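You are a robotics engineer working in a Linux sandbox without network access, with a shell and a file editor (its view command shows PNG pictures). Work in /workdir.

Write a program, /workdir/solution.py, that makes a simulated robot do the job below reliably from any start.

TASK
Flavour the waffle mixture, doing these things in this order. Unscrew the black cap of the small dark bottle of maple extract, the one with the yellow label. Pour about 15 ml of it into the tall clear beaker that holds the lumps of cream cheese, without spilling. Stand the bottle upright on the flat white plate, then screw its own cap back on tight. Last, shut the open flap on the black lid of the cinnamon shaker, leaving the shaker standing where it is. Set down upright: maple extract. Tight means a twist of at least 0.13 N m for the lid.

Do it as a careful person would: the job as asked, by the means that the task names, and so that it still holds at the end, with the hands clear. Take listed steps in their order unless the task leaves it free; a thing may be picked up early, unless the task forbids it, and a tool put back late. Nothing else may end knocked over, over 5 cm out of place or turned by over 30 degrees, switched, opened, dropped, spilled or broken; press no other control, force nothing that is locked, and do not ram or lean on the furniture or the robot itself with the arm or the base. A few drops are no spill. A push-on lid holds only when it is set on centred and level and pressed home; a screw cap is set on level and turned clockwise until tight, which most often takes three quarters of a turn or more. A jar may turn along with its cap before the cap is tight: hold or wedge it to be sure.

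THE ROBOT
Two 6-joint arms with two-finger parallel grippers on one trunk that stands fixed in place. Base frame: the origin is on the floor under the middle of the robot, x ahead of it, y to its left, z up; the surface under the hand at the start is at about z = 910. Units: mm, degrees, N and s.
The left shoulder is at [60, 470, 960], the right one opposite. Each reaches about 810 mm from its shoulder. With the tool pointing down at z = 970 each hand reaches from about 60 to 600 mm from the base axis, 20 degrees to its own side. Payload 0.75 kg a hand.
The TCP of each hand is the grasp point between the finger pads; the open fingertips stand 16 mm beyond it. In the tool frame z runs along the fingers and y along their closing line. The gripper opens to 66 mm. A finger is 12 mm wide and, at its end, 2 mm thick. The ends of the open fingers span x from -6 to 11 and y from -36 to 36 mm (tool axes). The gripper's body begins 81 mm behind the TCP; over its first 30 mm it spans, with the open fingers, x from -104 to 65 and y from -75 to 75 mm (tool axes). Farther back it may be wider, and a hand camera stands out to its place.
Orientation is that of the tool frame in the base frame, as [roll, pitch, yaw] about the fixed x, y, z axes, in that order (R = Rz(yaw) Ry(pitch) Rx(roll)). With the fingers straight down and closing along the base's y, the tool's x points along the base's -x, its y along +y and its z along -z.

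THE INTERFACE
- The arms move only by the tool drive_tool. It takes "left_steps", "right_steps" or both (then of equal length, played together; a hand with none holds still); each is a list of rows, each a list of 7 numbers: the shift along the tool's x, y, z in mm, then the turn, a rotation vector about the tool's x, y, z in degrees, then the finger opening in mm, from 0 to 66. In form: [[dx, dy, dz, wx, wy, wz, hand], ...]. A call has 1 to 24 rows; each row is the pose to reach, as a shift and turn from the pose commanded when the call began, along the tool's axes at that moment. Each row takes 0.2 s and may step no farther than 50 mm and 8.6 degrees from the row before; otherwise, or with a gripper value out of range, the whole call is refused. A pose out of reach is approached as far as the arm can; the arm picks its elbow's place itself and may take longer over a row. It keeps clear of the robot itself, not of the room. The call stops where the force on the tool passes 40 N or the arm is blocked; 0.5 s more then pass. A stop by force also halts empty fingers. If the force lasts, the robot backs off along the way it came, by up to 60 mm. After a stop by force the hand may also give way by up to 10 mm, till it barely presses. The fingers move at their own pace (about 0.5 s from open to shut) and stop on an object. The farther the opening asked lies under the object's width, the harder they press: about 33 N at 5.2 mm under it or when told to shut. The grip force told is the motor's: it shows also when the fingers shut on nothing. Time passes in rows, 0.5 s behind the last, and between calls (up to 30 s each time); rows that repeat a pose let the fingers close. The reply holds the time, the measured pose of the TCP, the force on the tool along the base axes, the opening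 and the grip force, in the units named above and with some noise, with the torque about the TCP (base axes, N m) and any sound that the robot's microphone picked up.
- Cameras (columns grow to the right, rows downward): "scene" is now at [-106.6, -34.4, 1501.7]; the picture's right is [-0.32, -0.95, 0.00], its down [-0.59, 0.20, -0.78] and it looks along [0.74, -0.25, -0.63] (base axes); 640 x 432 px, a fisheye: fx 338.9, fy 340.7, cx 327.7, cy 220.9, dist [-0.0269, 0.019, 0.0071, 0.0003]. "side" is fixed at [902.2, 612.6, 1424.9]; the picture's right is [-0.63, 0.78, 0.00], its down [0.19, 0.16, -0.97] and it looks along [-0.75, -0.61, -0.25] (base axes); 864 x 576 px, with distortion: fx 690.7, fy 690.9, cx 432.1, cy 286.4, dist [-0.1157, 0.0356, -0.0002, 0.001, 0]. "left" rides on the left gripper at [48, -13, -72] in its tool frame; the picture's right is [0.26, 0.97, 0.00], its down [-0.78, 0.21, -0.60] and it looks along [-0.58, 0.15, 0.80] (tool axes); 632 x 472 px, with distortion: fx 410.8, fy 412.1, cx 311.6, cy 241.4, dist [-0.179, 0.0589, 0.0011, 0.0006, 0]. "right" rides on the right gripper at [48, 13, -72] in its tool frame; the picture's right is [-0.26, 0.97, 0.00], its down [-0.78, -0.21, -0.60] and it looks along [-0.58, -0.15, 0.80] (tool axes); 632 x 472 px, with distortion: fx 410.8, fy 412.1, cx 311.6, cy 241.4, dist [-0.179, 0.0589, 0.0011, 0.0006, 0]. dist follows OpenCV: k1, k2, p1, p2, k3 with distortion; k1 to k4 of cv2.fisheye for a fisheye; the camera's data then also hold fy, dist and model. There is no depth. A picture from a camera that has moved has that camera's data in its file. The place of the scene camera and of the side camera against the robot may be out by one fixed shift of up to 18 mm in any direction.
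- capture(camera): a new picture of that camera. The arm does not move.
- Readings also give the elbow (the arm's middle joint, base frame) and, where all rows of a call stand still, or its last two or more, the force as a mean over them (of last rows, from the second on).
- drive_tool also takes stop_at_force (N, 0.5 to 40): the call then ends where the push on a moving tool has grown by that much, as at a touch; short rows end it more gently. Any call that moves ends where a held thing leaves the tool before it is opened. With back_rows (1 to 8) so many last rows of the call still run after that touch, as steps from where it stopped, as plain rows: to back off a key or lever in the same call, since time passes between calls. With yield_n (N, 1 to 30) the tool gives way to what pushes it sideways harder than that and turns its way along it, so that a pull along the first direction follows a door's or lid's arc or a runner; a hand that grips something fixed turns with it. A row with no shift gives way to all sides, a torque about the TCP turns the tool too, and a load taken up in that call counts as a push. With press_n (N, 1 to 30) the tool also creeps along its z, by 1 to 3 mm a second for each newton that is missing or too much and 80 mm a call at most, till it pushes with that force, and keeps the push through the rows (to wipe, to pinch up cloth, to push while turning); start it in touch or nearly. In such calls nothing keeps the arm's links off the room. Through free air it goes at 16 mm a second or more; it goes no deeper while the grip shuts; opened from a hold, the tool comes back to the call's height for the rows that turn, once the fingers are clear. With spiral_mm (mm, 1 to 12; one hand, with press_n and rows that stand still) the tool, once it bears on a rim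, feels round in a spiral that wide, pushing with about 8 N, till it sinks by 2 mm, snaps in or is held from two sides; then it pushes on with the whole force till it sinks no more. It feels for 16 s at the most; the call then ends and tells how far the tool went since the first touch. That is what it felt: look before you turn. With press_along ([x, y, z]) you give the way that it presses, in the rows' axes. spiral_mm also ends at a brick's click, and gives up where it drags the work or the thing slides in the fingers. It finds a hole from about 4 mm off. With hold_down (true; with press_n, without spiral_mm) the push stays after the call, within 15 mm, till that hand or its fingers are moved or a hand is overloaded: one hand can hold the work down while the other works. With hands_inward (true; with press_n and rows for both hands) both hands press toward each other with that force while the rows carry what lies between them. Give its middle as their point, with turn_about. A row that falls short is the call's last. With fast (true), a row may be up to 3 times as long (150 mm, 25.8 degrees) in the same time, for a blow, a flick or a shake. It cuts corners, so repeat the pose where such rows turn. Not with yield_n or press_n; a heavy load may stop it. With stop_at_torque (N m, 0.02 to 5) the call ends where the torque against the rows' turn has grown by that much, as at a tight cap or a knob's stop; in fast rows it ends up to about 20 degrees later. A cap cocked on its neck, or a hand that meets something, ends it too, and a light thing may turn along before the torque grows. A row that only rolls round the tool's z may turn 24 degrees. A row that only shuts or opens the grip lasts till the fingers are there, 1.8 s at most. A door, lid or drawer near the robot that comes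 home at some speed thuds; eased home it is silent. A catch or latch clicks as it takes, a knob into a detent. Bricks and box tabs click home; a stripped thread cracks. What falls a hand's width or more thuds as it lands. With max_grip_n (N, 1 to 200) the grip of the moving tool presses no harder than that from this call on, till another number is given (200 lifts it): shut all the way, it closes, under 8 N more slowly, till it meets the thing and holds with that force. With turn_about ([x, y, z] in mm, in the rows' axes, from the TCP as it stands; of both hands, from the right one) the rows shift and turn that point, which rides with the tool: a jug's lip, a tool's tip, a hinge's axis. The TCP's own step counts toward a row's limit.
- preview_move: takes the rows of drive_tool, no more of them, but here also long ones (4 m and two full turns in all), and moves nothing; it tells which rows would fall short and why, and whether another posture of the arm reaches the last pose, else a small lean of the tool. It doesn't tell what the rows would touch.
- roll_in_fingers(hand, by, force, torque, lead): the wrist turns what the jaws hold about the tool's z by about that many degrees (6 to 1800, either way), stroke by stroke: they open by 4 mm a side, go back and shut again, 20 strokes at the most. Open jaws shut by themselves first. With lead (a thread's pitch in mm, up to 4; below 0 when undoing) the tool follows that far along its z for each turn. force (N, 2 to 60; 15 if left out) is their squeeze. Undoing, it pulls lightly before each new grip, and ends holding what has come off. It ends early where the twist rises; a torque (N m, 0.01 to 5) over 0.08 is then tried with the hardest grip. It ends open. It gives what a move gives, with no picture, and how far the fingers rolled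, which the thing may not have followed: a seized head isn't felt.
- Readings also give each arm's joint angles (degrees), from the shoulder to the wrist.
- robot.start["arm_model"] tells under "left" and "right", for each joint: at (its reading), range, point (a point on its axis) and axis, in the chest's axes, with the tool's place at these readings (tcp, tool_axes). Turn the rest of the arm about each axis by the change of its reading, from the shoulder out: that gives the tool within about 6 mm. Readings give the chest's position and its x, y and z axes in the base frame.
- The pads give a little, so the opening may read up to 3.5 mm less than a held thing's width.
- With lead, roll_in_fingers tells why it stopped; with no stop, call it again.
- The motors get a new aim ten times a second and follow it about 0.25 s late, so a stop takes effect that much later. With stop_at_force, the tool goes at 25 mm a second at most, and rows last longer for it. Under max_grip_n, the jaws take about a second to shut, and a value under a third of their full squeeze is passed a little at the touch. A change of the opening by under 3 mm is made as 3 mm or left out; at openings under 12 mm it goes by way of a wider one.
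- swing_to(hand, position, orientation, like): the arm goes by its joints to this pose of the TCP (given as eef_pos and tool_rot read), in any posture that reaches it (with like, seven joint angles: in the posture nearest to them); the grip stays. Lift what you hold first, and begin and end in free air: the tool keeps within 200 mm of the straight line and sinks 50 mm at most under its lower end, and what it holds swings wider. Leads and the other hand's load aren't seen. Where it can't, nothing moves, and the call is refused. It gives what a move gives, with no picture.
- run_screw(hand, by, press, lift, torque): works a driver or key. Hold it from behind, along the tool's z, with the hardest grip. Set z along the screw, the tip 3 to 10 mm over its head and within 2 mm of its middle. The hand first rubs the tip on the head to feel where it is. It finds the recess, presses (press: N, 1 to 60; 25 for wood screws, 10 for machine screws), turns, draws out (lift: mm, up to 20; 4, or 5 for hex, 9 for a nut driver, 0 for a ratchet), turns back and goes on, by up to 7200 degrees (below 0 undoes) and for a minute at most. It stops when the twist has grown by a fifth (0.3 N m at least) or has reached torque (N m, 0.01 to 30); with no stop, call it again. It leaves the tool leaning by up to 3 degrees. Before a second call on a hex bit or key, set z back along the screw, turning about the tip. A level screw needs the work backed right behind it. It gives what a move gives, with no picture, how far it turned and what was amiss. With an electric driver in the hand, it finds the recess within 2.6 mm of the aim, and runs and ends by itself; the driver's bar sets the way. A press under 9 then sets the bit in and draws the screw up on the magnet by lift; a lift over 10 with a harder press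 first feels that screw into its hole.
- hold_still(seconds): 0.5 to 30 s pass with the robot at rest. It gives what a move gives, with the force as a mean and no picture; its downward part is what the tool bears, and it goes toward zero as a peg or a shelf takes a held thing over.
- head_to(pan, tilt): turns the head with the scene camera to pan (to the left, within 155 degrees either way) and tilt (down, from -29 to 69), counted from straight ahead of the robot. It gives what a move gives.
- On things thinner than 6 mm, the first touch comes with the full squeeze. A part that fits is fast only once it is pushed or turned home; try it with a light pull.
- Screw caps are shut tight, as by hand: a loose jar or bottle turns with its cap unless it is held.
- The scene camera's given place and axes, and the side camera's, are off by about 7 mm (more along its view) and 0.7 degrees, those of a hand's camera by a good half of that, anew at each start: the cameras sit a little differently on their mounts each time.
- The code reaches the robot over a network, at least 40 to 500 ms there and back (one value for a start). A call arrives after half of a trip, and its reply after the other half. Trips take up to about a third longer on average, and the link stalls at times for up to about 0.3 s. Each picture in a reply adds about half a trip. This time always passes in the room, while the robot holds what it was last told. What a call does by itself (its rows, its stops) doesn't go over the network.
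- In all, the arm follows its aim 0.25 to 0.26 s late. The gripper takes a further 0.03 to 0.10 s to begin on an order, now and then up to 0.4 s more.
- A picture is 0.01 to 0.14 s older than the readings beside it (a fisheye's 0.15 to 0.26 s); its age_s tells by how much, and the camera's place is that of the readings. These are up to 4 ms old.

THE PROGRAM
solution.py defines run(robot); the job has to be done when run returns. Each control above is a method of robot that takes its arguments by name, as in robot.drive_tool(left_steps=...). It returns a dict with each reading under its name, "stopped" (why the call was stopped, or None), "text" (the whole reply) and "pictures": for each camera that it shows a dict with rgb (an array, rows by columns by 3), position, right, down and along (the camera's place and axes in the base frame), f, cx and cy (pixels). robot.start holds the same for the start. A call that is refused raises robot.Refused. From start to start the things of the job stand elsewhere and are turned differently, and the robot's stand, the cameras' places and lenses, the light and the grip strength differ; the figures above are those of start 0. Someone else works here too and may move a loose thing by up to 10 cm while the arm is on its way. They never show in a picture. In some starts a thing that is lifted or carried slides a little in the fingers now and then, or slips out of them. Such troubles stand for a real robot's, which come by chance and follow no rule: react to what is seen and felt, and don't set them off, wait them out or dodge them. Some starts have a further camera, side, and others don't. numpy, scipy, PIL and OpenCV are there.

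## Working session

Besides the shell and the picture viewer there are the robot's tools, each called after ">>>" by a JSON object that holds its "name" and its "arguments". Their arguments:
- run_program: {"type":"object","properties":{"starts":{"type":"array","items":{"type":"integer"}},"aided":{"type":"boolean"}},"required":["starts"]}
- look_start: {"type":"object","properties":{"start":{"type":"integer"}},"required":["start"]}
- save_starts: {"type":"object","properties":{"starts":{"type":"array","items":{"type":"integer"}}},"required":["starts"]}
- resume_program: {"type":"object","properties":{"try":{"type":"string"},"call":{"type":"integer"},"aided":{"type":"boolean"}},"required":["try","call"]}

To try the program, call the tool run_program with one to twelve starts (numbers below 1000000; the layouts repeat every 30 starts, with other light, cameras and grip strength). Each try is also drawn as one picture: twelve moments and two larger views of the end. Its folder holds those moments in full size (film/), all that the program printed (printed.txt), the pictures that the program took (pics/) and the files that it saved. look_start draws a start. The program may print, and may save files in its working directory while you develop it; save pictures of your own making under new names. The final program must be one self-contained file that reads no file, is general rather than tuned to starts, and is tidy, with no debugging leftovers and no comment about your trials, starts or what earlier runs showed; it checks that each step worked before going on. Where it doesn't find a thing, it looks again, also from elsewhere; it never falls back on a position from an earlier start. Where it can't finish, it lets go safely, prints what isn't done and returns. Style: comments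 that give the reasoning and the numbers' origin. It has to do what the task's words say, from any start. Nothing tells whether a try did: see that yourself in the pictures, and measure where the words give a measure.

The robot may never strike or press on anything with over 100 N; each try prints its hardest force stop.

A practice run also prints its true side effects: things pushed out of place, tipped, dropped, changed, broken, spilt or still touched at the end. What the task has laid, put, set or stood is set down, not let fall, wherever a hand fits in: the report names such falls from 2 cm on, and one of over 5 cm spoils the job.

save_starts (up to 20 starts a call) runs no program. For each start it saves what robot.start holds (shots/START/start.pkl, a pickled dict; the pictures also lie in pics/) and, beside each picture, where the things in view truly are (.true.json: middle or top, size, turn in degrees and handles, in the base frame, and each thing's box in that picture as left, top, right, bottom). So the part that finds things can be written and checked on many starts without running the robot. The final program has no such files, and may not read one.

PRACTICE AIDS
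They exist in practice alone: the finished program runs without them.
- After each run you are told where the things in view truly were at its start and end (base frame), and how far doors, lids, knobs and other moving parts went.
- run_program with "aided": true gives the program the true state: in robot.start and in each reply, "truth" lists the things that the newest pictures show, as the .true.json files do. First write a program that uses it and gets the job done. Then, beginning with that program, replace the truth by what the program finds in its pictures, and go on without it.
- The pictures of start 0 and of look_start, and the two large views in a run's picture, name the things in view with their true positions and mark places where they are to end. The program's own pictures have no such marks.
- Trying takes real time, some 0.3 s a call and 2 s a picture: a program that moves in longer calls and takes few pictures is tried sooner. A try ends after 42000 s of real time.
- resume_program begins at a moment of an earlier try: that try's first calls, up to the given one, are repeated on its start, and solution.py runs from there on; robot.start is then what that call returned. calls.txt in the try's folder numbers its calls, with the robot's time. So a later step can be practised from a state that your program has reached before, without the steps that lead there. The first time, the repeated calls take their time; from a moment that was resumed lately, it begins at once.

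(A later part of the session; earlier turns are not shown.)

>>> {"name": "run_program", "arguments": {"starts": [92,98,99,100,102,104,105,106,107,108,109,121], "aided": true}}

```text
start 92: the program ran to its end; ended at 669 s after 375 calls; force stops 1, the hardest at 40 N; side effects: none; picture: runs/061_start92/film.png
truly, at the start (base frame, mm): maple extract bottle middle [265.0, -144.0, 955.0], turned -91.0 degrees; mixing beaker middle [316.0, 0.0, 1005.0], turned 110.0 degrees; side plate middle [335.0, -310.0, 920.0], turned -104.0 degrees; cinnamon shaker flap middle [379.0, 180.0, 1055.0], turned to 88.0 degrees (shut 0.0, open 110.0); tongs middle [514.0, -431.0, 925.0], turned -90.0 degrees; cinnamon shaker cap middle [380.0, 180.0, 1029.0], turned -90.0 degrees; cereal bowl middle [564.0, 377.0, 962.0], turned -90.0 degrees; cinnamon shaker middle [380.0, 180.0, 972.0], turned -90.0 degrees; lid middle [265.0, -144.0, 995.0], turned -91.0 degrees; stick blender middle [575.0, -341.0, 940.0], turned -90.0 degrees; blender button middle [575.0, -232.0, 969.0], slid to -0.0 (shut 0.0, open 3.0)
truly, at the end (base frame, mm): maple extract bottle middle [324.0, -287.0, 962.0], turned 37.0 degrees; mixing beaker middle [316.0, 0.0, 1005.0], turned 110.0 degrees; side plate middle [335.0, -310.0, 920.0], turned -104.0 degrees; cinnamon shaker flap middle [367.0, 180.0, 1041.0], turned to -0.0 degrees (shut 0.0, open 110.0); lid middle [324.0, -287.0, 1002.0], turned 115.0 degrees; cinnamon shaker cap middle [381.0, 180.0, 1029.0], turned -90.0 degrees; tongs middle [514.0, -431.0, 925.0], turned -90.0 degrees; cereal bowl middle [564.0, 377.0, 962.0], turned -90.0 degrees; cinnamon shaker middle [381.0, 180.0, 972.0], turned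 -90.0 degrees; stick blender middle [575.0, -341.0, 940.0], turned -90.0 degrees; blender button middle [575.0, -232.0, 969.0], slid to -0.0 (shut 0.0, open 3.0)
truly, parts that move: cinnamon shaker flap turns from 0 (shut) to 110 (open) degrees: 88 at the start, -0 to 88 on the way, -0 at the end; blender button slides from 0 (shut) to 3 (open) mm: -0 at the start, -0 to -0 on the way, -0 at the end; left gadget drawer slides from 0 (shut) to 360 (open) mm: 0 at the start, 0 to 0 on the way, 0 at the end; cutlery drawer slides from 0 (shut) to 360 (open) mm: 0 at the start, 0 to 0 on the way, 0 at the end; right gadget drawer slides from 0 (shut) to 360 (open) mm: 0 at the start, 0 to 0 on the way, 0 at the end

start 98: the program ran to its end; ended at 89 s after 40 calls; force stops 0; side effects: extract tipped; picture: runs/061_start98/film.png
truly, at the start (base frame, mm): maple extract bottle middle [364.0, 30.0, 955.0], turned -102.0 degrees; mixing beaker middle [450.0, 46.0, 1005.0], turned -90.0 degrees; side plate middle [342.0, -172.0, 920.0], turned 19.0 degrees; cinnamon shaker flap middle [379.0, 180.0, 1055.0], turned to 88.0 degrees (shut 0.0, open 110.0); tongs middle [514.0, -431.0, 925.0], turned -90.0 degrees; cinnamon shaker cap middle [380.0, 180.0, 1029.0], turned -90.0 degrees; cereal bowl middle [564.0, 377.0, 962.0], turned -90.0 degrees; cinnamon shaker middle [380.0, 180.0, 972.0], turned -90.0 degrees; stick blender middle [575.0, -341.0, 940.0], turned -90.0 degrees; blender button middle [575.0, -232.0, 969.0], slid to -0.0 (shut 0.0, open 3.0); paper towel middle [640.0, -638.0, 911.0], its own corners [[503.0, -568.0, 911.0], [508.0, -718.0, 911.0], [777.0, -708.0, 911.0], [772.0, -558.0, 911.0]], 100% lying open
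truly, at the end (base frame, mm): maple extract bottle middle [128.0, 195.0, 65.0], turned -131.0 degrees; mixing beaker middle [451.0, 47.0, 1005.0], turned -91.0 degrees; side plate middle [342.0, -172.0, 920.0], turned 19.0 degrees; cinnamon shaker flap middle [379.0, 180.0, 1055.0], turned to 88.0 degrees (shut 0.0, open 110.0); tongs middle [514.0, -431.0, 925.0], turned -90.0 degrees; cinnamon shaker cap middle [380.0, 180.0, 1029.0], turned -90.0 degrees; cereal bowl middle [564.0, 377.0, 962.0], turned -90.0 degrees; cinnamon shaker middle [380.0, 180.0, 972.0], turned -90.0 degrees; stick blender middle [575.0, -341.0, 940.0], turned -90.0 degrees; blender button middle [575.0, -232.0, 969.0], slid to -0.0 (shut 0.0, open 3.0)
truly, parts that move: cinnamon shaker flap turns from 0 (shut) to 110 (open) degrees: 88 at the start, 88 to 88 on the way, 88 at the end; blender button slides from 0 (shut) to 3 (open) mm: -0 at the start, -0 to -0 on the way, -0 at the end; cutlery drawer slides from 0 (shut) to 360 (open) mm: 0 at the start, 0 to 0 on the way, 0 at the end; left gadget drawer slides from 0 (shut) to 360 (open) mm: 0 at the start, 0 to 0 on the way, 0 at the end
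ble(f"cannot find the {missing[0]}")
<run_path>.Trouble: cannot find the bottle

start 99: the program ran to its end; ended at 498 s after 383 calls; force stops 0; side effects: none; picture: runs/061_start99/film.png
truly, at the start (base frame, mm): maple extract bottle middle [475.0, -138.0, 955.0], turned 114.0 degrees; mixing beaker middle [500.0, 18.0, 1005.0], turned 178.0 degrees; side plate middle [376.0, -448.0, 920.0], turned 40.0 degrees; cinnamon shaker flap middle [429.0, 130.0, 1055.0], turned to 88.0 degrees (shut 0.0, open 110.0); tongs middle [564.0, -481.0, 925.0], turned -90.0 degrees; cinnamon shaker cap middle [430.0, 130.0, 1029.0], turned -90.0 degrees; cereal bowl middle [614.0, 327.0, 962.0], turned -90.0 degrees; blender beater disc middle [625.0, -567.0, 940.0], turned to -0.0 degrees (shut 0.0, open 360.0); lid middle [475.0, -138.0, 995.0], turned 114.0 degrees; cinnamon shaker middle [430.0, 130.0, 972.0], turned -90.0 degrees; stick blender middle [625.0, -391.0, 940.0], turned -90.0 degrees; blender button middle [625.0, -282.0, 969.0], slid to -0.0 (shut 0.0, open 3.0)
truly, at the end (base frame, mm): maple extract bottle middle [374.0, -448.0, 962.0], turned -98.0 degrees; mixing beaker middle [500.0, 18.0, 1005.0], turned 178.0 degrees; side plate middle [376.0, -448.0, 920.0], turned 39.0 degrees; cinnamon shaker flap middle [416.0, 130.0, 1041.0], turned to -0.0 degrees (shut 0.0, open 110.0); lid middle [374.0, -448.0, 1002.0], turned -38.0 degrees; tongs middle [564.0, -481.0, 925.0], turned -90.0 degrees; cinnamon shaker cap middle [430.0, 130.0, 1029.0], turned -90.0 degrees; cereal bowl middle [614.0, 327.0, 962.0], turned -90.0 degrees; blender beater disc middle [625.0, -567.0, 940.0], turned to -0.0 degrees (shut 0.0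, open 360.0); cinnamon shaker middle [430.0, 130.0, 972.0], turned -90.0 degrees; stick blender middle [625.0, -391.0, 940.0], turned -90.0 degrees; blender button middle [625.0, -282.0, 969.0], slid to -0.0 (shut 0.0, open 3.0)
truly, parts that move: cinnamon shaker flap turns from 0 (shut) to 110 (open) degrees: 88 at the start, -0 to 88 on the way, -0 at the end; blender beater disc turns from 0 (shut) to 360 (open) degrees: -0 at the start, -0 to -0 on the way, -0 at the end; blender button slides from 0 (shut) to 3 (open) mm: -0 at the start, -0 to -0 on the way, -0 at the end; left gadget drawer slides from 0 (shut) to 360 (open) mm: 0 at the start, 0 to 0 on the way, 0 at the end; right gadget drawer slides from 0 (shut) to 360 (open) mm: 0 at the start, 0 to 0 on the way, 0 at the end; cutlery drawer slides from 0 (shut) to 360 (open) mm: 0 at the start, 0 to 0 on the way, 0 at the end

start 100: the program ran to its end; ended at 490 s after 335 calls; force stops 0; side effects: none; picture: runs/061_start100/film.png
truly, at the start (base frame, mm): maple extract bottle middle [368.0, -5.0, 955.0], turned 11.0 degrees; mixing beaker middle [474.0, -24.0, 1005.0], turned -24.0 degrees; side plate middle [414.0, -222.0, 920.0], turned -115.0 degrees; cinnamon shaker flap middle [429.0, 130.0, 1055.0], turned to 88.0 degrees (shut 0.0, open 110.0); tongs middle [564.0, -481.0, 925.0], turned -90.0 degrees; cinnamon shaker cap middle [430.0, 130.0, 1029.0], turned -90.0 degrees; cereal bowl middle [614.0, 327.0, 962.0], turned -90.0 degrees; cinnamon shaker middle [430.0, 130.0, 972.0], turned -90.0 degrees; stick blender middle [625.0, -391.0, 940.0], turned -90.0 degrees; blender button middle [625.0, -282.0, 969.0], slid to -0.0 (shut 0.0, open 3.0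)
truly, at the end (base frame, mm): maple extract bottle middle [429.0, -229.0, 962.0], turned -167.0 degrees; mixing beaker middle [474.0, -24.0, 1005.0], turned -24.0 degrees; side plate middle [414.0, -222.0, 920.0], turned -115.0 degrees; cinnamon shaker flap middle [416.0, 130.0, 1041.0], turned to -0.0 degrees (shut 0.0, open 110.0); lid middle [429.0, -229.0, 1002.0], turned -102.0 degrees; tongs middle [564.0, -481.0, 925.0], turned -90.0 degrees; cinnamon shaker cap middle [430.0, 130.0, 1029.0], turned -90.0 degrees; cereal bowl middle [614.0, 327.0, 962.0], turned -90.0 degrees; cinnamon shaker middle [430.0, 130.0, 972.0], turned -90.0 degrees; stick blender middle [625.0, -391.0, 940.0], turned -90.0 degrees; blender button middle [625.0, -282.0, 969.0], slid to -0.0 (shut 0.0, open 3.0)
truly, parts that move: cinnamon shaker flap turns from 0 (shut) to 110 (open) degrees: 88 at the start, -0 to 88 on the way, -0 at the end; blender button slides from 0 (shut) to 3 (open) mm: -0 at the start, -0 to -0 on the way, -0 at the end; cutlery drawer slides from 0 (shut) to 360 (open) mm: 0 at the start, 0 to 0 on the way, 0 at the end; left gadget drawer slides from 0 (shut) to 360 (open) mm: 0 at the start, 0 to 0 on the way, 0 at the end; right gadget drawer slides from 0 (shut) to 360 (open) mm: 0 at the start, 0 to 0 on the way, 0 at the end

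start 102: the program ran to its end; ended at 462 s after 327 calls; force stops 0; side effects: none; picture: runs/061_start102/film.png
truly, at the start (base frame, mm): maple extract bottle middle [498.0, -167.0, 955.0], turned -158.0 degrees; mixing beaker middle [479.0, -65.0, 1005.0], turned 83.0 degrees; side plate middle [410.0, -331.0, 920.0], turned -4.0 degrees; cinnamon shaker flap middle [429.0, 130.0, 1055.0], turned to 88.0 degrees (shut 0.0, open 110.0); tongs middle [564.0, -481.0, 925.0], turned -90.0 degrees; cinnamon shaker cap middle [430.0, 130.0, 1029.0], turned -90.0 degrees; lid middle [498.0, -167.0, 995.0], turned -158.0 degrees; cereal bowl middle [614.0, 327.0, 962.0], turned -90.0 degrees; cinnamon shaker middle [430.0, 130.0, 972.0], turned -90.0 degrees; stick blender middle [625.0, -391.0, 940.0], turned -90.0 degrees; blender button middle [625.0, -282.0, 969.0], slid to -0.0 (shut 0.0, open 3.0)
truly, at the end (base frame, mm): maple extract bottle middle [407.0, -330.0, 962.0], turned -40.0 degrees; mixing beaker middle [479.0, -65.0, 1005.0], turned 83.0 degrees; side plate middle [410.0, -331.0, 920.0], turned -5.0 degrees; cinnamon shaker flap middle [416.0, 130.0, 1041.0], turned to -0.0 degrees (shut 0.0, open 110.0); lid middle [407.0, -330.0, 1002.0], turned 27.0 degrees; tongs middle [564.0, -481.0, 925.0], turned -90.0 degrees; cinnamon shaker cap middle [430.0, 130.0, 1029.0], turned -90.0 degrees; cereal bowl middle [614.0, 327.0, 962.0], turned -90.0 degrees; cinnamon shaker middle [430.0, 130.0, 972.0], turned -90.0 degrees; stick blender middle [625.0, -391.0, 940.0], turned -90.0 degrees; blender button middle [625.0, -282.0, 969.0], slid to -0.0 (shut 0.0, open 3.0)
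truly, parts that move: cinnamon shaker flap turns from 0 (shut) to 110 (open) degrees: 88 at the start, -0 to 88 on the way, -0 at the end; blender button slides from 0 (shut) to 3 (open) mm: -0 at the start, -0 to -0 on the way, -0 at the end; left gadget drawer slides from 0 (shut) to 360 (open) mm: 0 at the start, 0 to 0 on the way, 0 at the end; right gadget drawer slides from 0 (shut) to 360 (open) mm: 0 at the start, 0 to 0 on the way, 0 at the end; cutlery drawer slides from 0 (shut) to 360 (open) mm: 0 at the start, 0 to 0 on the way, 0 at the end

start 104: the program ran to its end; ended at 392 s after 294 calls; force stops 0; side effects: none; picture: runs/061_start104/film.png
truly, at the start (base frame, mm): maple extract bottle middle [419.0, -144.0, 955.0], turned -23.0 degrees; mixing beaker middle [382.0, 33.0, 1005.0], turned -138.0 degrees; side plate middle [400.0, -334.0, 920.0], turned -30.0 degrees; cinnamon shaker flap middle [429.0, 180.0, 1055.0], turned to 88.0 degrees (shut 0.0, open 110.0); cinnamon shaker cap middle [430.0, 180.0, 1029.0], turned -90.0 degrees; tongs middle [564.0, -431.0, 925.0], turned -90.0 degrees; cinnamon shaker middle [430.0, 180.0, 972.0], turned -90.0 degrees; lid middle [419.0, -144.0, 995.0], turned -23.0 degrees; cereal bowl middle [614.0, 377.0, 962.0], turned -90.0 degrees; stick blender middle [625.0, -341.0, 940.0], turned -90.0 degrees; blender button middle [625.0, -232.0, 969.0], slid to -0.0 (shut 0.0, open 3.0)
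truly, at the end (base frame, mm): maple extract bottle middle [403.0, -328.0, 962.0], turned 124.0 degrees; mixing beaker middle [382.0, 33.0, 1005.0], turned -138.0 degrees; side plate middle [400.0, -334.0, 920.0], turned -30.0 degrees; cinnamon shaker flap middle [416.0, 180.0, 1041.0], turned to -0.0 degrees (shut 0.0, open 110.0); lid middle [403.0, -328.0, 1002.0], turned -172.0 degrees; cinnamon shaker cap middle [430.0, 180.0, 1029.0], turned -90.0 degrees; tongs middle [564.0, -431.0, 925.0], turned -90.0 degrees; cinnamon shaker middle [430.0, 180.0, 972.0], turned -90.0 degrees; cereal bowl middle [614.0, 377.0, 962.0], turned -90.0 degrees; stick blender middle [625.0, -341.0, 940.0], turned -90.0 degrees; blender button middle [625.0, -232.0, 969.0], slid to -0.0 (shut 0.0, open 3.0)
truly, parts that move: cinnamon shaker flap turns from 0 (shut) to 110 (open) degrees: 88 at the start, -0 to 88 on the way, -0 at the end; blender button slides from 0 (shut) to 3 (open) mm: -0 at the start, -0 to -0 on the way, -0 at the end; left gadget drawer slides from 0 (shut) to 360 (open) mm: 0 at the start, 0 to 0 on the way, 0 at the end; right gadget drawer slides from 0 (shut) to 360 (open) mm: 0 at the start, 0 to 0 on the way, 0 at the end; cutlery drawer slides from 0 (shut) to 360 (open) mm: 0 at the start, 0 to 0 on the way, 0 at the end
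solution.py:1199: UserWarning: Gimbal lock detected. Setting third angle to zero since it is not possible to uniquely determine all angles.
  self.reach_in(left, bottle.point(BODY_GRIP) - 100 * axes[:, 2], axes)

start 105: the program ran to its end; ended at 568 s after 454 calls; force stops 3, the hardest at 40 N; side effects: none; picture: runs/061_start105/film.png
truly, at the start (base frame, mm): maple extract bottle middle [540.0, -167.0, 955.0], turned 131.0 degrees; mixing beaker middle [403.0, -79.0, 1005.0], turned 164.0 degrees; side plate middle [460.0, -373.0, 920.0], turned -148.0 degrees; cinnamon shaker flap middle [479.0, 80.0, 1055.0], turned to 88.0 degrees (shut 0.0, open 110.0); tongs middle [614.0, -531.0, 925.0], turned -90.0 degrees; lid middle [540.0, -167.0, 995.0], turned 131.0 degrees; blender button middle [675.0, -332.0, 969.0], slid to -0.0 (shut 0.0, open 3.0); cinnamon shaker cap middle [480.0, 80.0, 1029.0], turned -90.0 degrees; stick blender middle [675.0, -441.0, 940.0], turned -90.0 degrees
truly, at the end (base frame, mm): maple extract bottle middle [459.0, -371.0, 962.0], turned 142.0 degrees; mixing beaker middle [403.0, -79.0, 1005.0], turned 164.0 degrees; side plate middle [460.0, -373.0, 920.0], turned -148.0 degrees; cinnamon shaker flap middle [465.0, 80.0, 1042.0], turned to 7.1 degrees (shut 0.0, open 110.0); cinnamon shaker cap middle [479.0, 81.0, 1029.0], turned -85.0 degrees; cinnamon shaker middle [479.0, 81.0, 972.0], turned -85.0 degrees; cream cheese slice middle [408.0, -65.0, 971.0]; cream cheese lump middle [407.0, -80.0, 939.0]; lid middle [459.0, -371.0, 1002.0], turned -152.0 degrees; teaspoon measure middle [695.0, 37.0, 935.0], turned 166.0 degrees; cereal bowl middle [664.0, 277.0, 962.0], turned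 -90.0 degrees; sweetener bottle cap middle [618.0, -115.0, 917.0], turned -90.0 degrees; half teaspoon measure middle [720.0, 57.0, 933.0], turned 160.0 degrees; amber sweetener bottle middle [749.0, -6.0, 976.0], turned -90.0 degrees; tablespoon measure middle [731.0, 85.0, 938.0], turned 173.0 degrees; cutlery drawer middle [546.0, 65.0, 758.0], slid to 0.0 (shut 0.0, open 360.0)
truly, parts that move: cinnamon shaker flap turns from 0 (shut) to 110 (open) degrees: 88 at the start, 5.1 to 88 on the way, 7.1 at the end; blender button slides from 0 (shut) to 3 (open) mm: -0 at the start, -0 to -0 on the way, -0 at the end; left gadget drawer slides from 0 (shut) to 360 (open) mm: 0 at the start, 0 to 0 on the way, 0 at the end; right gadget drawer slides from 0 (shut) to 360 (open) mm: 0 at the start, 0 to 0 on the way, 0 at the end; cutlery drawer slides from 0 (shut) to 360 (open) mm: 0 at the start, 0 to 0 on the way, 0 at the end
the flap does not click shut")
<run_path>.Trouble: the flap does not click shut

start 106: the program ran to its end; ended at 554 s after 359 calls; force stops 1, the hardest at 40 N; side effects: none; picture: runs/061_start106/film.png
truly, at the start (base frame, mm): maple extract bottle middle [457.0, -51.0, 955.0], turned -75.0 degrees; mixing beaker middle [410.0, 200.0, 1005.0], turned 118.0 degrees; side plate middle [402.0, -225.0, 920.0], turned 35.0 degrees; cinnamon shaker flap middle [429.0, 330.0, 1055.0], turned to 88.0 degrees (shut 0.0, open 110.0); cinnamon shaker cap middle [430.0, 330.0, 1029.0], turned -90.0 degrees; cinnamon shaker middle [430.0, 330.0, 972.0], turned -90.0 degrees; cream cheese slice middle [423.0, 207.0, 971.0]; cream cheese lump middle [412.0, 197.0, 939.0]; cereal bowl middle [614.0, 527.0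, 962.0], turned -90.0 degrees; blender beater disc middle [625.0, -367.0, 940.0], turned to -0.0 degrees (shut 0.0, open 360.0); tongs middle [564.0, -281.0, 925.0], turned -90.0 degrees
truly, at the end (base frame, mm): maple extract bottle middle [402.0, -222.0, 962.0], turned 38.0 degrees; mixing beaker middle [410.0, 200.0, 1005.0], turned 118.0 degrees; side plate middle [402.0, -225.0, 920.0], turned 35.0 degrees; cinnamon shaker flap middle [416.0, 330.0, 1041.0], turned to -0.0 degrees (shut 0.0, open 110.0); cinnamon shaker cap middle [430.0, 330.0, 1029.0], turned -90.0 degrees; cinnamon shaker middle [430.0, 330.0, 972.0], turned -90.0 degrees; lid middle [402.0, -222.0, 1002.0], turned 99.0 degrees; cream cheese slice middle [423.0, 207.0, 971.0]; cream cheese lump middle [412.0, 197.0, 939.0]; cereal bowl middle [614.0, 527.0, 962.0], turned -90.0 degrees; blender beater disc middle [625.0, -367.0, 940.0], turned to -0.0 degrees (shut 0.0, open 360.0); tongs middle [564.0, -281.0, 925.0], turned -90.0 degrees
truly, parts that move: cinnamon shaker flap turns from 0 (shut) to 110 (open) degrees: 88 at the start, -0 to 90.5 on the way, -0 at the end; blender beater disc turns from 0 (shut) to 360 (open) degrees: -0 at the start, -0 to -0 on the way, -0 at the end; blender button slides from 0 (shut) to 3 (open) mm: -0 at the start, -0 to -0 on the way, -0 at the end; left gadget drawer slides from 0 (shut) to 360 (open) mm: 0 at the start, 0 to 0 on the way, 0 at the end; right gadget drawer slides from 0 (shut) to 360 (open) mm: 0 at the start, 0 to 0 on the way, 0 at the end; cutlery drawer slides from 0 (shut) to 360 (open) mm: 0 at the start, 0 to 0 on the way, 0 at the end

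start 107: the program ran to its end; ended at 445 s after 296 calls; force stops 0; side effects: none; picture: runs/061_start107/film.png
truly, at the start (base frame, mm): maple extract bottle middle [313.0, -133.0, 955.0], turned 116.0 degrees; mixing beaker middle [428.0, -2.0, 1005.0], turned -163.0 degrees; side plate middle [434.0, -389.0, 920.0], turned -98.0 degrees; cinnamon shaker flap middle [429.0, 130.0, 1055.0], turned to 88.0 degrees (shut 0.0, open 110.0); tongs middle [564.0, -481.0, 925.0], turned -90.0 degrees; lid middle [313.0, -133.0, 995.0], turned 116.0 degrees; cinnamon shaker cap middle [430.0, 130.0, 1029.0], turned -90.0 degrees; cereal bowl middle [614.0, 327.0, 962.0], turned -90.0 degrees; cinnamon shaker middle [430.0, 130.0, 972.0], turned -90.0 degrees; stick blender middle [625.0, -391.0, 940.0], turned -90.0 degrees; blender button middle [625.0, -282.0, 969.0], slid to -0.0 (shut 0.0, open 3.0)
truly, at the end (base frame, mm): maple extract bottle middle [435.0, -390.0, 962.0], turned -163.0 degrees; mixing beaker middle [428.0, -2.0, 1005.0], turned -163.0 degrees; side plate middle [434.0, -389.0, 920.0], turned -98.0 degrees; cinnamon shaker flap middle [416.0, 130.0, 1041.0], turned to -0.0 degrees (shut 0.0, open 110.0); lid middle [435.0, -390.0, 1002.0], turned -110.0 degrees; tongs middle [564.0, -481.0, 925.0], turned -90.0 degrees; cinnamon shaker cap middle [430.0, 130.0, 1029.0], turned -90.0 degrees; cereal bowl middle [614.0, 327.0, 962.0], turned -90.0 degrees; cinnamon shaker middle [430.0, 130.0, 972.0], turned -90.0 degrees; stick blender middle [625.0, -391.0, 940.0], turned -90.0 degrees; blender button middle [625.0, -282.0, 969.0], slid to -0.0 (shut 0.0, open 3.0)
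truly, parts that move: cinnamon shaker flap turns from 0 (shut) to 110 (open) degrees: 88 at the start, -0 to 88 on the way, -0 at the end; blender button slides from 0 (shut) to 3 (open) mm: -0 at the start, -0 to -0 on the way, -0 at the end; left gadget drawer slides from 0 (shut) to 360 (open) mm: 0 at the start, 0 to 0 on the way, 0 at the end; cutlery drawer slides from 0 (shut) to 360 (open) mm: 0 at the start, 0 to 0 on the way, 0 at the end; right gadget drawer slides from 0 (shut) to 360 (open) mm: 0 at the start, 0 to 0 on the way, 0 at the end

start 108: the program ran to its end; ended at 422 s after 296 calls; force stops 0; side effects: none; picture: runs/061_start108/film.png
truly, at the start (base frame, mm): maple extract bottle middle [278.0, -71.0, 955.0], turned 92.0 degrees; mixing beaker middle [416.0, 4.0, 1005.0], turned -69.0 degrees; side plate middle [379.0, -323.0, 920.0], turned -84.0 degrees; cinnamon shaker flap middle [379.0, 180.0, 1055.0], turned to 88.0 degrees (shut 0.0, open 110.0); tongs middle [514.0, -431.0, 925.0], turned -90.0 degrees; cinnamon shaker cap middle [380.0, 180.0, 1029.0], turned -90.0 degrees; cereal bowl middle [564.0, 377.0, 962.0], turned -90.0 degrees; cinnamon shaker middle [380.0, 180.0, 972.0], turned -90.0 degrees; stick blender middle [575.0, -341.0, 940.0], turned -90.0 degrees; blender button middle [575.0, -232.0, 969.0], slid to -0.0 (shut 0.0, open 3.0); lid middle [278.0, -71.0, 995.0], turned 92.0 degrees
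truly, at the end (base frame, mm): maple extract bottle middle [382.0, -320.0, 962.0], turned -46.0 degrees; mixing beaker middle [416.0, 4.0, 1005.0], turned -69.0 degrees; side plate middle [379.0, -323.0, 920.0], turned -84.0 degrees; cinnamon shaker flap middle [366.0, 180.0, 1041.0], turned to -0.0 degrees (shut 0.0, open 110.0); lid middle [382.0, -320.0, 1002.0], turned 19.0 degrees; tongs middle [514.0, -431.0, 925.0], turned -90.0 degrees; cinnamon shaker cap middle [380.0, 180.0, 1029.0], turned -90.0 degrees; cereal bowl middle [564.0, 377.0, 962.0], turned -90.0 degrees; cinnamon shaker middle [380.0, 180.0, 972.0], turned -90.0 degrees; stick blender middle [575.0, -341.0, 940.0], turned -90.0 degrees; blender button middle [575.0, -232.0, 969.0], slid to -0.0 (shut 0.0, open 3.0)
truly, parts that move: cinnamon shaker flap turns from 0 (shut) to 110 (open) degrees: 88 at the start, -0 to 88 on the way, -0 at the end; blender button slides from 0 (shut) to 3 (open) mm: -0 at the start, -0 to -0 on the way, -0 at the end; cutlery drawer slides from 0 (shut) to 360 (open) mm: 0 at the start, 0 to 0 on the way, 0 at the end; left gadget drawer slides from 0 (shut) to 360 (open) mm: 0 at the start, 0 to 0 on the way, 0 at the end; right gadget drawer slides from 0 (shut) to 360 (open) mm: 0 at the start, 0 to 0 on the way, 0 at the end

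start 109: the program ran to its end; ended at 582 s after 373 calls; force stops 2, the hardest at 40 N; side effects: none; picture: runs/061_start109/film.png
truly, at the start (base frame, mm): maple extract bottle middle [420.0, 98.0, 955.0], turned -37.0 degrees; mixing beaker middle [544.0, 172.0, 1005.0], turned 51.0 degrees; side plate middle [485.0, -251.0, 920.0], turned -15.0 degrees; cinnamon shaker flap middle [529.0, 330.0, 1055.0], turned to 88.0 degrees (shut 0.0, open 110.0); cinnamon shaker cap middle [530.0, 330.0, 1029.0], turned -90.0 degrees; cinnamon shaker middle [530.0, 330.0, 972.0], turned -90.0 degrees; lid middle [420.0, 98.0, 995.0], turned -37.0 degrees; cream cheese slice middle [555.0, 163.0, 971.0]; cream cheese lump middle [542.0, 169.0, 939.0]
truly, at the end (base frame, mm): maple extract bottle middle [488.0, -251.0, 962.0], turned 47.0 degrees; mixing beaker middle [544.0, 172.0, 1005.0], turned 51.0 degrees; side plate middle [485.0, -251.0, 920.0], turned -15.0 degrees; cinnamon shaker flap middle [516.0, 330.0, 1041.0], turned to -0.0 degrees (shut 0.0, open 110.0); cinnamon shaker cap middle [530.0, 330.0, 1029.0], turned -90.0 degrees; cinnamon shaker middle [530.0, 330.0, 972.0], turned -90.0 degrees; lid middle [488.0, -251.0, 1002.0], turned 113.0 degrees; cream cheese slice middle [555.0, 163.0, 971.0]; cream cheese lump middle [542.0, 169.0, 939.0]
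truly, parts that move: cinnamon shaker flap turns from 0 (shut) to 110 (open) degrees: 88 at the start, -0 to 90.6 on the way, -0 at the end; blender button slides from 0 (shut) to 3 (open) mm: -0 at the start, -0 to -0 on the way, -0 at the end; left gadget drawer slides from 0 (shut) to 360 (open) mm: 0 at the start, 0 to 0 on the way, 0 at the end; cutlery drawer slides from 0 (shut) to 360 (open) mm: 0 at the start, 0 to 0 on the way, 0 at the end; right gadget drawer slides from 0 (shut) to 360 (open) mm: 0 at the start, 0 to 0 on the way, 0 at the end; blender beater disc turns from 0 (shut) to 360 (open) degrees: -0 at the start, -0 to -0 on the way, -0 at the end

start 121: the program ran to its end; ended at 648 s after 397 calls; force stops 2, the hardest at 40 N; side effects: none; picture: runs/061_start121/film.png
truly, at the start (base frame, mm): maple extract bottle middle [551.0, -137.0, 955.0], turned 64.0 degrees; mixing beaker middle [419.0, -100.0, 1005.0], turned 9.0 degrees; side plate middle [445.0, -391.0, 920.0], turned 161.0 degrees; cinnamon shaker flap middle [479.0, 80.0, 1055.0], turned to 88.0 degrees (shut 0.0, open 110.0); tongs middle [614.0, -531.0, 925.0], turned -90.0 degrees; cream cheese slice middle [421.0, -115.0, 971.0]; blender button middle [675.0, -332.0, 969.0], slid to -0.0 (shut 0.0, open 3.0); stick blender middle [675.0, -441.0, 940.0], turned -90.0 degrees; cream cheese lump middle [415.0, -101.0, 939.0]; lid middle [551.0, -137.0, 995.0], turned 64.0 degrees
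truly, at the end (base frame, mm): maple extract bottle middle [445.0, -390.0, 962.0], turned 155.0 degrees; mixing beaker middle [419.0, -100.0, 1005.0], turned 9.0 degrees; side plate middle [445.0, -391.0, 920.0], turned 160.0 degrees; cinnamon shaker flap middle [470.0, 79.0, 1041.0], turned to -0.0 degrees (shut 0.0, open 110.0); lid middle [445.0, -390.0, 1002.0], turned -136.0 degrees; tongs middle [614.0, -531.0, 925.0], turned -90.0 degrees; cream cheese slice middle [421.0, -115.0, 971.0]; cream cheese lump middle [415.0, -101.0, 939.0]; blender button middle [675.0, -332.0, 969.0], slid to -0.0 (shut 0.0, open 3.0)
truly, parts that move: cinnamon shaker flap turns from 0 (shut) to 110 (open) degrees: 88 at the start, -0 to 88 on the way, -0 at the end; blender button slides from 0 (shut) to 3 (open) mm: -0 at the start, -0 to -0 on the way, -0 at the end; left gadget drawer slides from 0 (shut) to 360 (open) mm: 0 at the start, 0 to 0 on the way, 0 at the end; right gadget drawer slides from 0 (shut) to 360 (open) mm: 0 at the start, 0 to 0 on the way, 0 at the end; cutlery drawer slides from 0 (shut) to 360 (open) mm: 0 at the start, 0 to 0 on the way, 0 at the end
```

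```bash
cd /workdir; python3 dev/sum.py 61 | cut -c1-420; echo; cat runs/061_start98/log.txt | cut -c1-220; grep -n "== cap_bottle" runs/061_start105/log.txt
```

```text
061_start100 | (50,-45,0,45.0) | (50,-45,0,45.0) | slid1.3 | stood 905.4 | (90,0,0,45.0) | (90,0,0,45.0) | slid-4.7 | slid0.4 | hc16.0 | stood 910.0 | slid0.3 | stood 917.5 | hc17.0 | sd20.4 | sd20.6 | hc17.2 | true14.7 | mouth err [1.  0.3] | > 332 heard: click | TURN 265 | landings 1 | low {'CAPPED': 0.33, 'LABELLED': 0.6, 'BEAKER': 0.81, 'UNCAPPED': 0.39, 'PLATE_RIM': 0.67, 'CAP': 0.77, 'CAP_TOP': 0.33, 'LID': 1.0
061_start102 | (50,45,0,45.0) | (50,45,0,45.0) | (50,45,0,45.0) | slid-0.8 | stood 907.1 | (90,0,0,45.0) | (90,0,0,45.0) | slid-4.8 | slid0.9 | hc16.0 | stood 910.6 | slid-2.3 | stood 918.1 | hc16.1 | sd20.5 | sd20.5 | hc16.0 | true15.6 | mouth err [ 2.7 -0.9] | > 324 heard: click | TURN 263 | landings 1 | low {'CAPPED': 0.37, 'LABELLED': 0.58, 'BEAKER': 0.77, 'UNCAPPED': 0.31, 'PLATE_RIM': 0.58, 'CAP': 0.76, 'CAP_TO
061_start104 | (90,0,0,45.0) | (90,0,0,45.0) | (90,0,0,45.0) | slid-3.2 | slid0.2 | hc16.0 | stood 910.1 | slid-3.5 | stood 920.5 | hc16.0 | sd20.4 | sd20.4 | hc16.0 | true14.5 | mouth err [ 0.4 -1.1] | > 291 heard: click | TURN 262 | landings 1 | low {'CAPPED': 0.38, 'LABELLED': 0.48, 'BEAKER': 0.77, 'UNCAPPED': 0.3, 'PLATE_RIM': 0.61, 'CAP': 0.77, 'CAP_TOP': 0.16, 'LID': 0.99} | == shut_flap call 294 t 391.5 real 4
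061_start105 | (75,45,0,45.0) | (75,45,0,45.0) | (75,45,0,45.0) | slid-0.8 | stood 915.7 | (90,0,0,45.0) | (90,0,0,45.0) | STOP 50 stopped in row 6 (right hand): the held thing left the tool; the commanded pose is now the measured one | hc16.0 | stood 909.8 | slid-2.8 | stood 920.1 | hc15.9 | sd18.1 | sd19.5 | hc17.4 | true13.0 | mouth err [-0.4 -1.9] | STOP 397 stopped in row 1 (left hand): the force on the tool pas
061_start106 | (75,0,0,45.0) | (75,0,0,45.0) | (75,0,0,45.0) | slid-0.1 | stood 909.4 | (90,0,0,45.0) | (90,0,0,45.0) | (90,0,0,45.0) | slid1.8 | slid-5.5 | hc16.0 | stood 910.2 | slid-4.4 | stood 920.2 | hc16.0 | sd17.7 | sd14.9 | hc15.0 | true13.7 | mouth err [0.2 0.1] | STOP 331 stopped in row 6 (right hand): the force on the tool passed its limit at 40 N (the readings are from after the stop); the commanded pose 
061_start107 | (90,0,-45,45.0) | (90,0,-45,45.0) | (90,0,-45,45.0) | slid-0.1 | slid-5.1 | hc16.0 | stood 909.7 | slid-2.7 | stood 918.3 | hc15.6 | sd16.0 | sd18.0 | hc17.6 | true16.1 | mouth err [ 1.1 -0.9] | > 293 heard: click | TURN 264 | landings 1 | low {'CAPPED': 0.36, 'LABELLED': 0.57, 'BEAKER': 0.75, 'UNCAPPED': 0.33, 'PLATE_RIM': 0.69, 'CAP': 0.76, 'CAP_TOP': 0.64, 'LID': 0.97} | == shut_flap call 296 t 444.
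061_start108 | (90,0,90,45.0) | (90,0,90,45.0) | slid2.9 | slid-7.0 | hc16.0 | stood 910.2 | slid-5.1 | stood 920.9 | hc16.4 | sd20.1 | sd20.1 | hc16.3 | true17.8 | mouth err [ 0.4 -0. ] | > 293 heard: click | TURN 265 | landings 1 | low {'CAPPED': 0.36, 'LABELLED': 0.53, 'BEAKER': 0.78, 'UNCAPPED': 0.35, 'PLATE_RIM': 0.57, 'CAP': 0.75, 'CAP_TOP': 0.74, 'LID': 0.99} | == shut_flap call 296 t 421.6 real 55 ma
061_start109 | (50,0,0,45.0) | (50,0,0,45.0) | slid-0.4 | stood 909.3 | (90,0,0,45.0) | (90,0,0,45.0) | slid-2.9 | slid-0.1 | hc16.0 | stood 909.7 | slid-3.7 | stood 920.6 | hc17.0 | sd18.2 | sd18.0 | hc16.8 | true13.8 | mouth err [1.4 0. ] | STOP 315 stopped in row 6 (right hand): the force on the tool passed its limit at 40 N (the readings are from after the stop); the commanded pose is n | STOP 339 stopped in row 
061_start121 | (62,60,0,45.0) | (62,60,0,45.0) | (62,60,0,45.0) | slid1.3 | stood 912.4 | (90,0,0,45.0) | (90,0,0,45.0) | slid-2.6 | slid4.7 | hc16.0 | stood 910.3 | slid-5.0 | stood 921.9 | hc14.7 | sd18.1 | sd17.7 | hc14.3 | true14.2 | mouth err [-0.6 -0.1] | STOP 338 stopped in row 1 (left hand): the force on the tool passed its limit at 40 N (the readings are from after the stop); the commanded pose is no | STOP 
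061_start92 | (62,0,0,45.0) | (62,0,0,45.0) | slid-0.1 | stood 906.8 | (90,0,0,45.0) | (90,0,0,45.0) | slid0.2 | slid-2.7 | hc16.0 | stood 913.4 | slid-5.5 | stood 920.8 | hc16.1 | sd18.4 | sd18.5 | hc16.1 | true17.2 | mouth err [ 1.1 -1.9] | STOP 372 stopped in row 1 (left hand): the force on the tool passed its limit at 40 N (the readings are from after the stop); the commanded pose is no | > 372 heard: click | TUR
061_start98 | (50,-30,0,45.0) | (50,-30,0,45.0) | (50,-30,0,45.0) | STOP 24 stopped in row 6 (right hand): the held thing left the tool; the commanded pose is now the measured one | > 25 heard: thud | FAIL fetch_bottle [('fetch_bottle', 1173), ('fetch_standing', 1158), ('pick_bottle', 1027), ('survey', 885)] <run_path>.Trouble: cannot find the bottl | landings None | low {'CAPPED': 0.63} | 
061_start99 | (75,-15,0,45.0) | (75,-15,0,45.0) | (75,-15,0,45.0) | slid-3.4 | stood 910.6 | (90,0,0,45.0) | (90,0,0,45.0) | (90,0,0,45.0) | slid-3.8 | slid-0.8 | hc16.0 | stood 908.9 | slid-5.3 | stood 920.5 | hc16.2 | sd20.1 | sd20.1 | hc16.2 | true13.6 | mouth err [0.6 0.1] | > 380 heard: click | TURN 265 | landings 4 | low {'CAPPED': 0.29, 'LABELLED': 0.58, 'BEAKER': 0.78, 'UNCAPPED': 0.26, 'PLATE_RIM': 0.53, 'CA

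   way (50, -30, 0, 45.0) cpu 2.0 bias [0. 0. 0.]
   find (8, 'right') CAPPED 0.72 [354.9  22.3 898. ] d [ -8.3 -14.7 -12. ] lean [ 5.3 -2.6]
   way (50, -30, 0, 45.0) cpu 2.0 bias [ 14.  -23.7   0. ]
   find (14, 'right') CAPPED 0.74 [377.6  15.7 911.9] d [0.2 2.4 1.9] lean [1.3 0.3]
   way (50, -30, 0, 45.0) cpu 2.1 bias [ 18.2 -17.    0. ]
   find (17, 'right') CAPPED 0.72 [379.8  19.4 916.2] d [-1.8 -0.6 -0.7] lean [-2.  -0.7]
   find (19, 'right') CAPPED 0.63 [374.8  14.  910.7] d [1.1 1.3 0.6] lean [-1.4 -0.7]
   fingers 0 20 right [368.1   6.6 949.7] q [ 65.2  25.5  83.8 -34.7  44.8  59.2] lead [-0.2 -0.2 -0.3  0.6 -0.7 -0.3] gap 38.4 F [-5.4, -12.1, -0.5] T 0.09
   STOP 24 stopped in row 6 (right hand): the held thing left the tool; the commanded pose is now the measured one
    > 25 heard: thud
   fingers 66 25 right [ 349.3  -16.9 1045.9] q [ 66.   14.1  83.5 -30.5  52.3  51.2] lead [-0.  0. -0.  0.  0. -0.] gap 65.8 F [1.4, 1.7, 0.6] T -0.09
   lying (27, 'scene') 0.25 [545.8 142.1 918. ] d [196.4 158.9 -12. ] az 13 up -4 cpu 13 maple  [128.0, 195.0, 65.0] y-131.0 t90 | lid [297.0, 172.0, 930.0] y150.0 t90 | rel -79
FAIL fetch_bottle [('fetch_bottle', 1173), ('fetch_standing', 1158), ('pick_bottle', 1027), ('survey', 885)] <run_path>.Trouble: cannot find the bottle
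    37 left [ 300.5  470.  1157.8] q [  0.2 -19.3  90.8  -0.2 108.9   0.2] lead [-0.1  0.  -0.1  0.2  0.  -0. ] gap 66.0 F [-0.5, -0.1, 0.3] T -0.03
    37 right [ 295.  -471.8 1165.8] q [ -1.8 -21.4  91.1   1.7 108.1  -0.9] lead [ 1.5 -0.5 -0.3 -1.3  0.3  0.8] gap 65.8 F [4.4, -0.2, 2.1] T -0.09
163:== cap_bottle call 374 t 485.6 real 244 maple  [459.0, -371.0, 962.0] y142.0 t0 | lid [459.0, -371.0, 1002.0] y-152.0 t0 | rel 66
```

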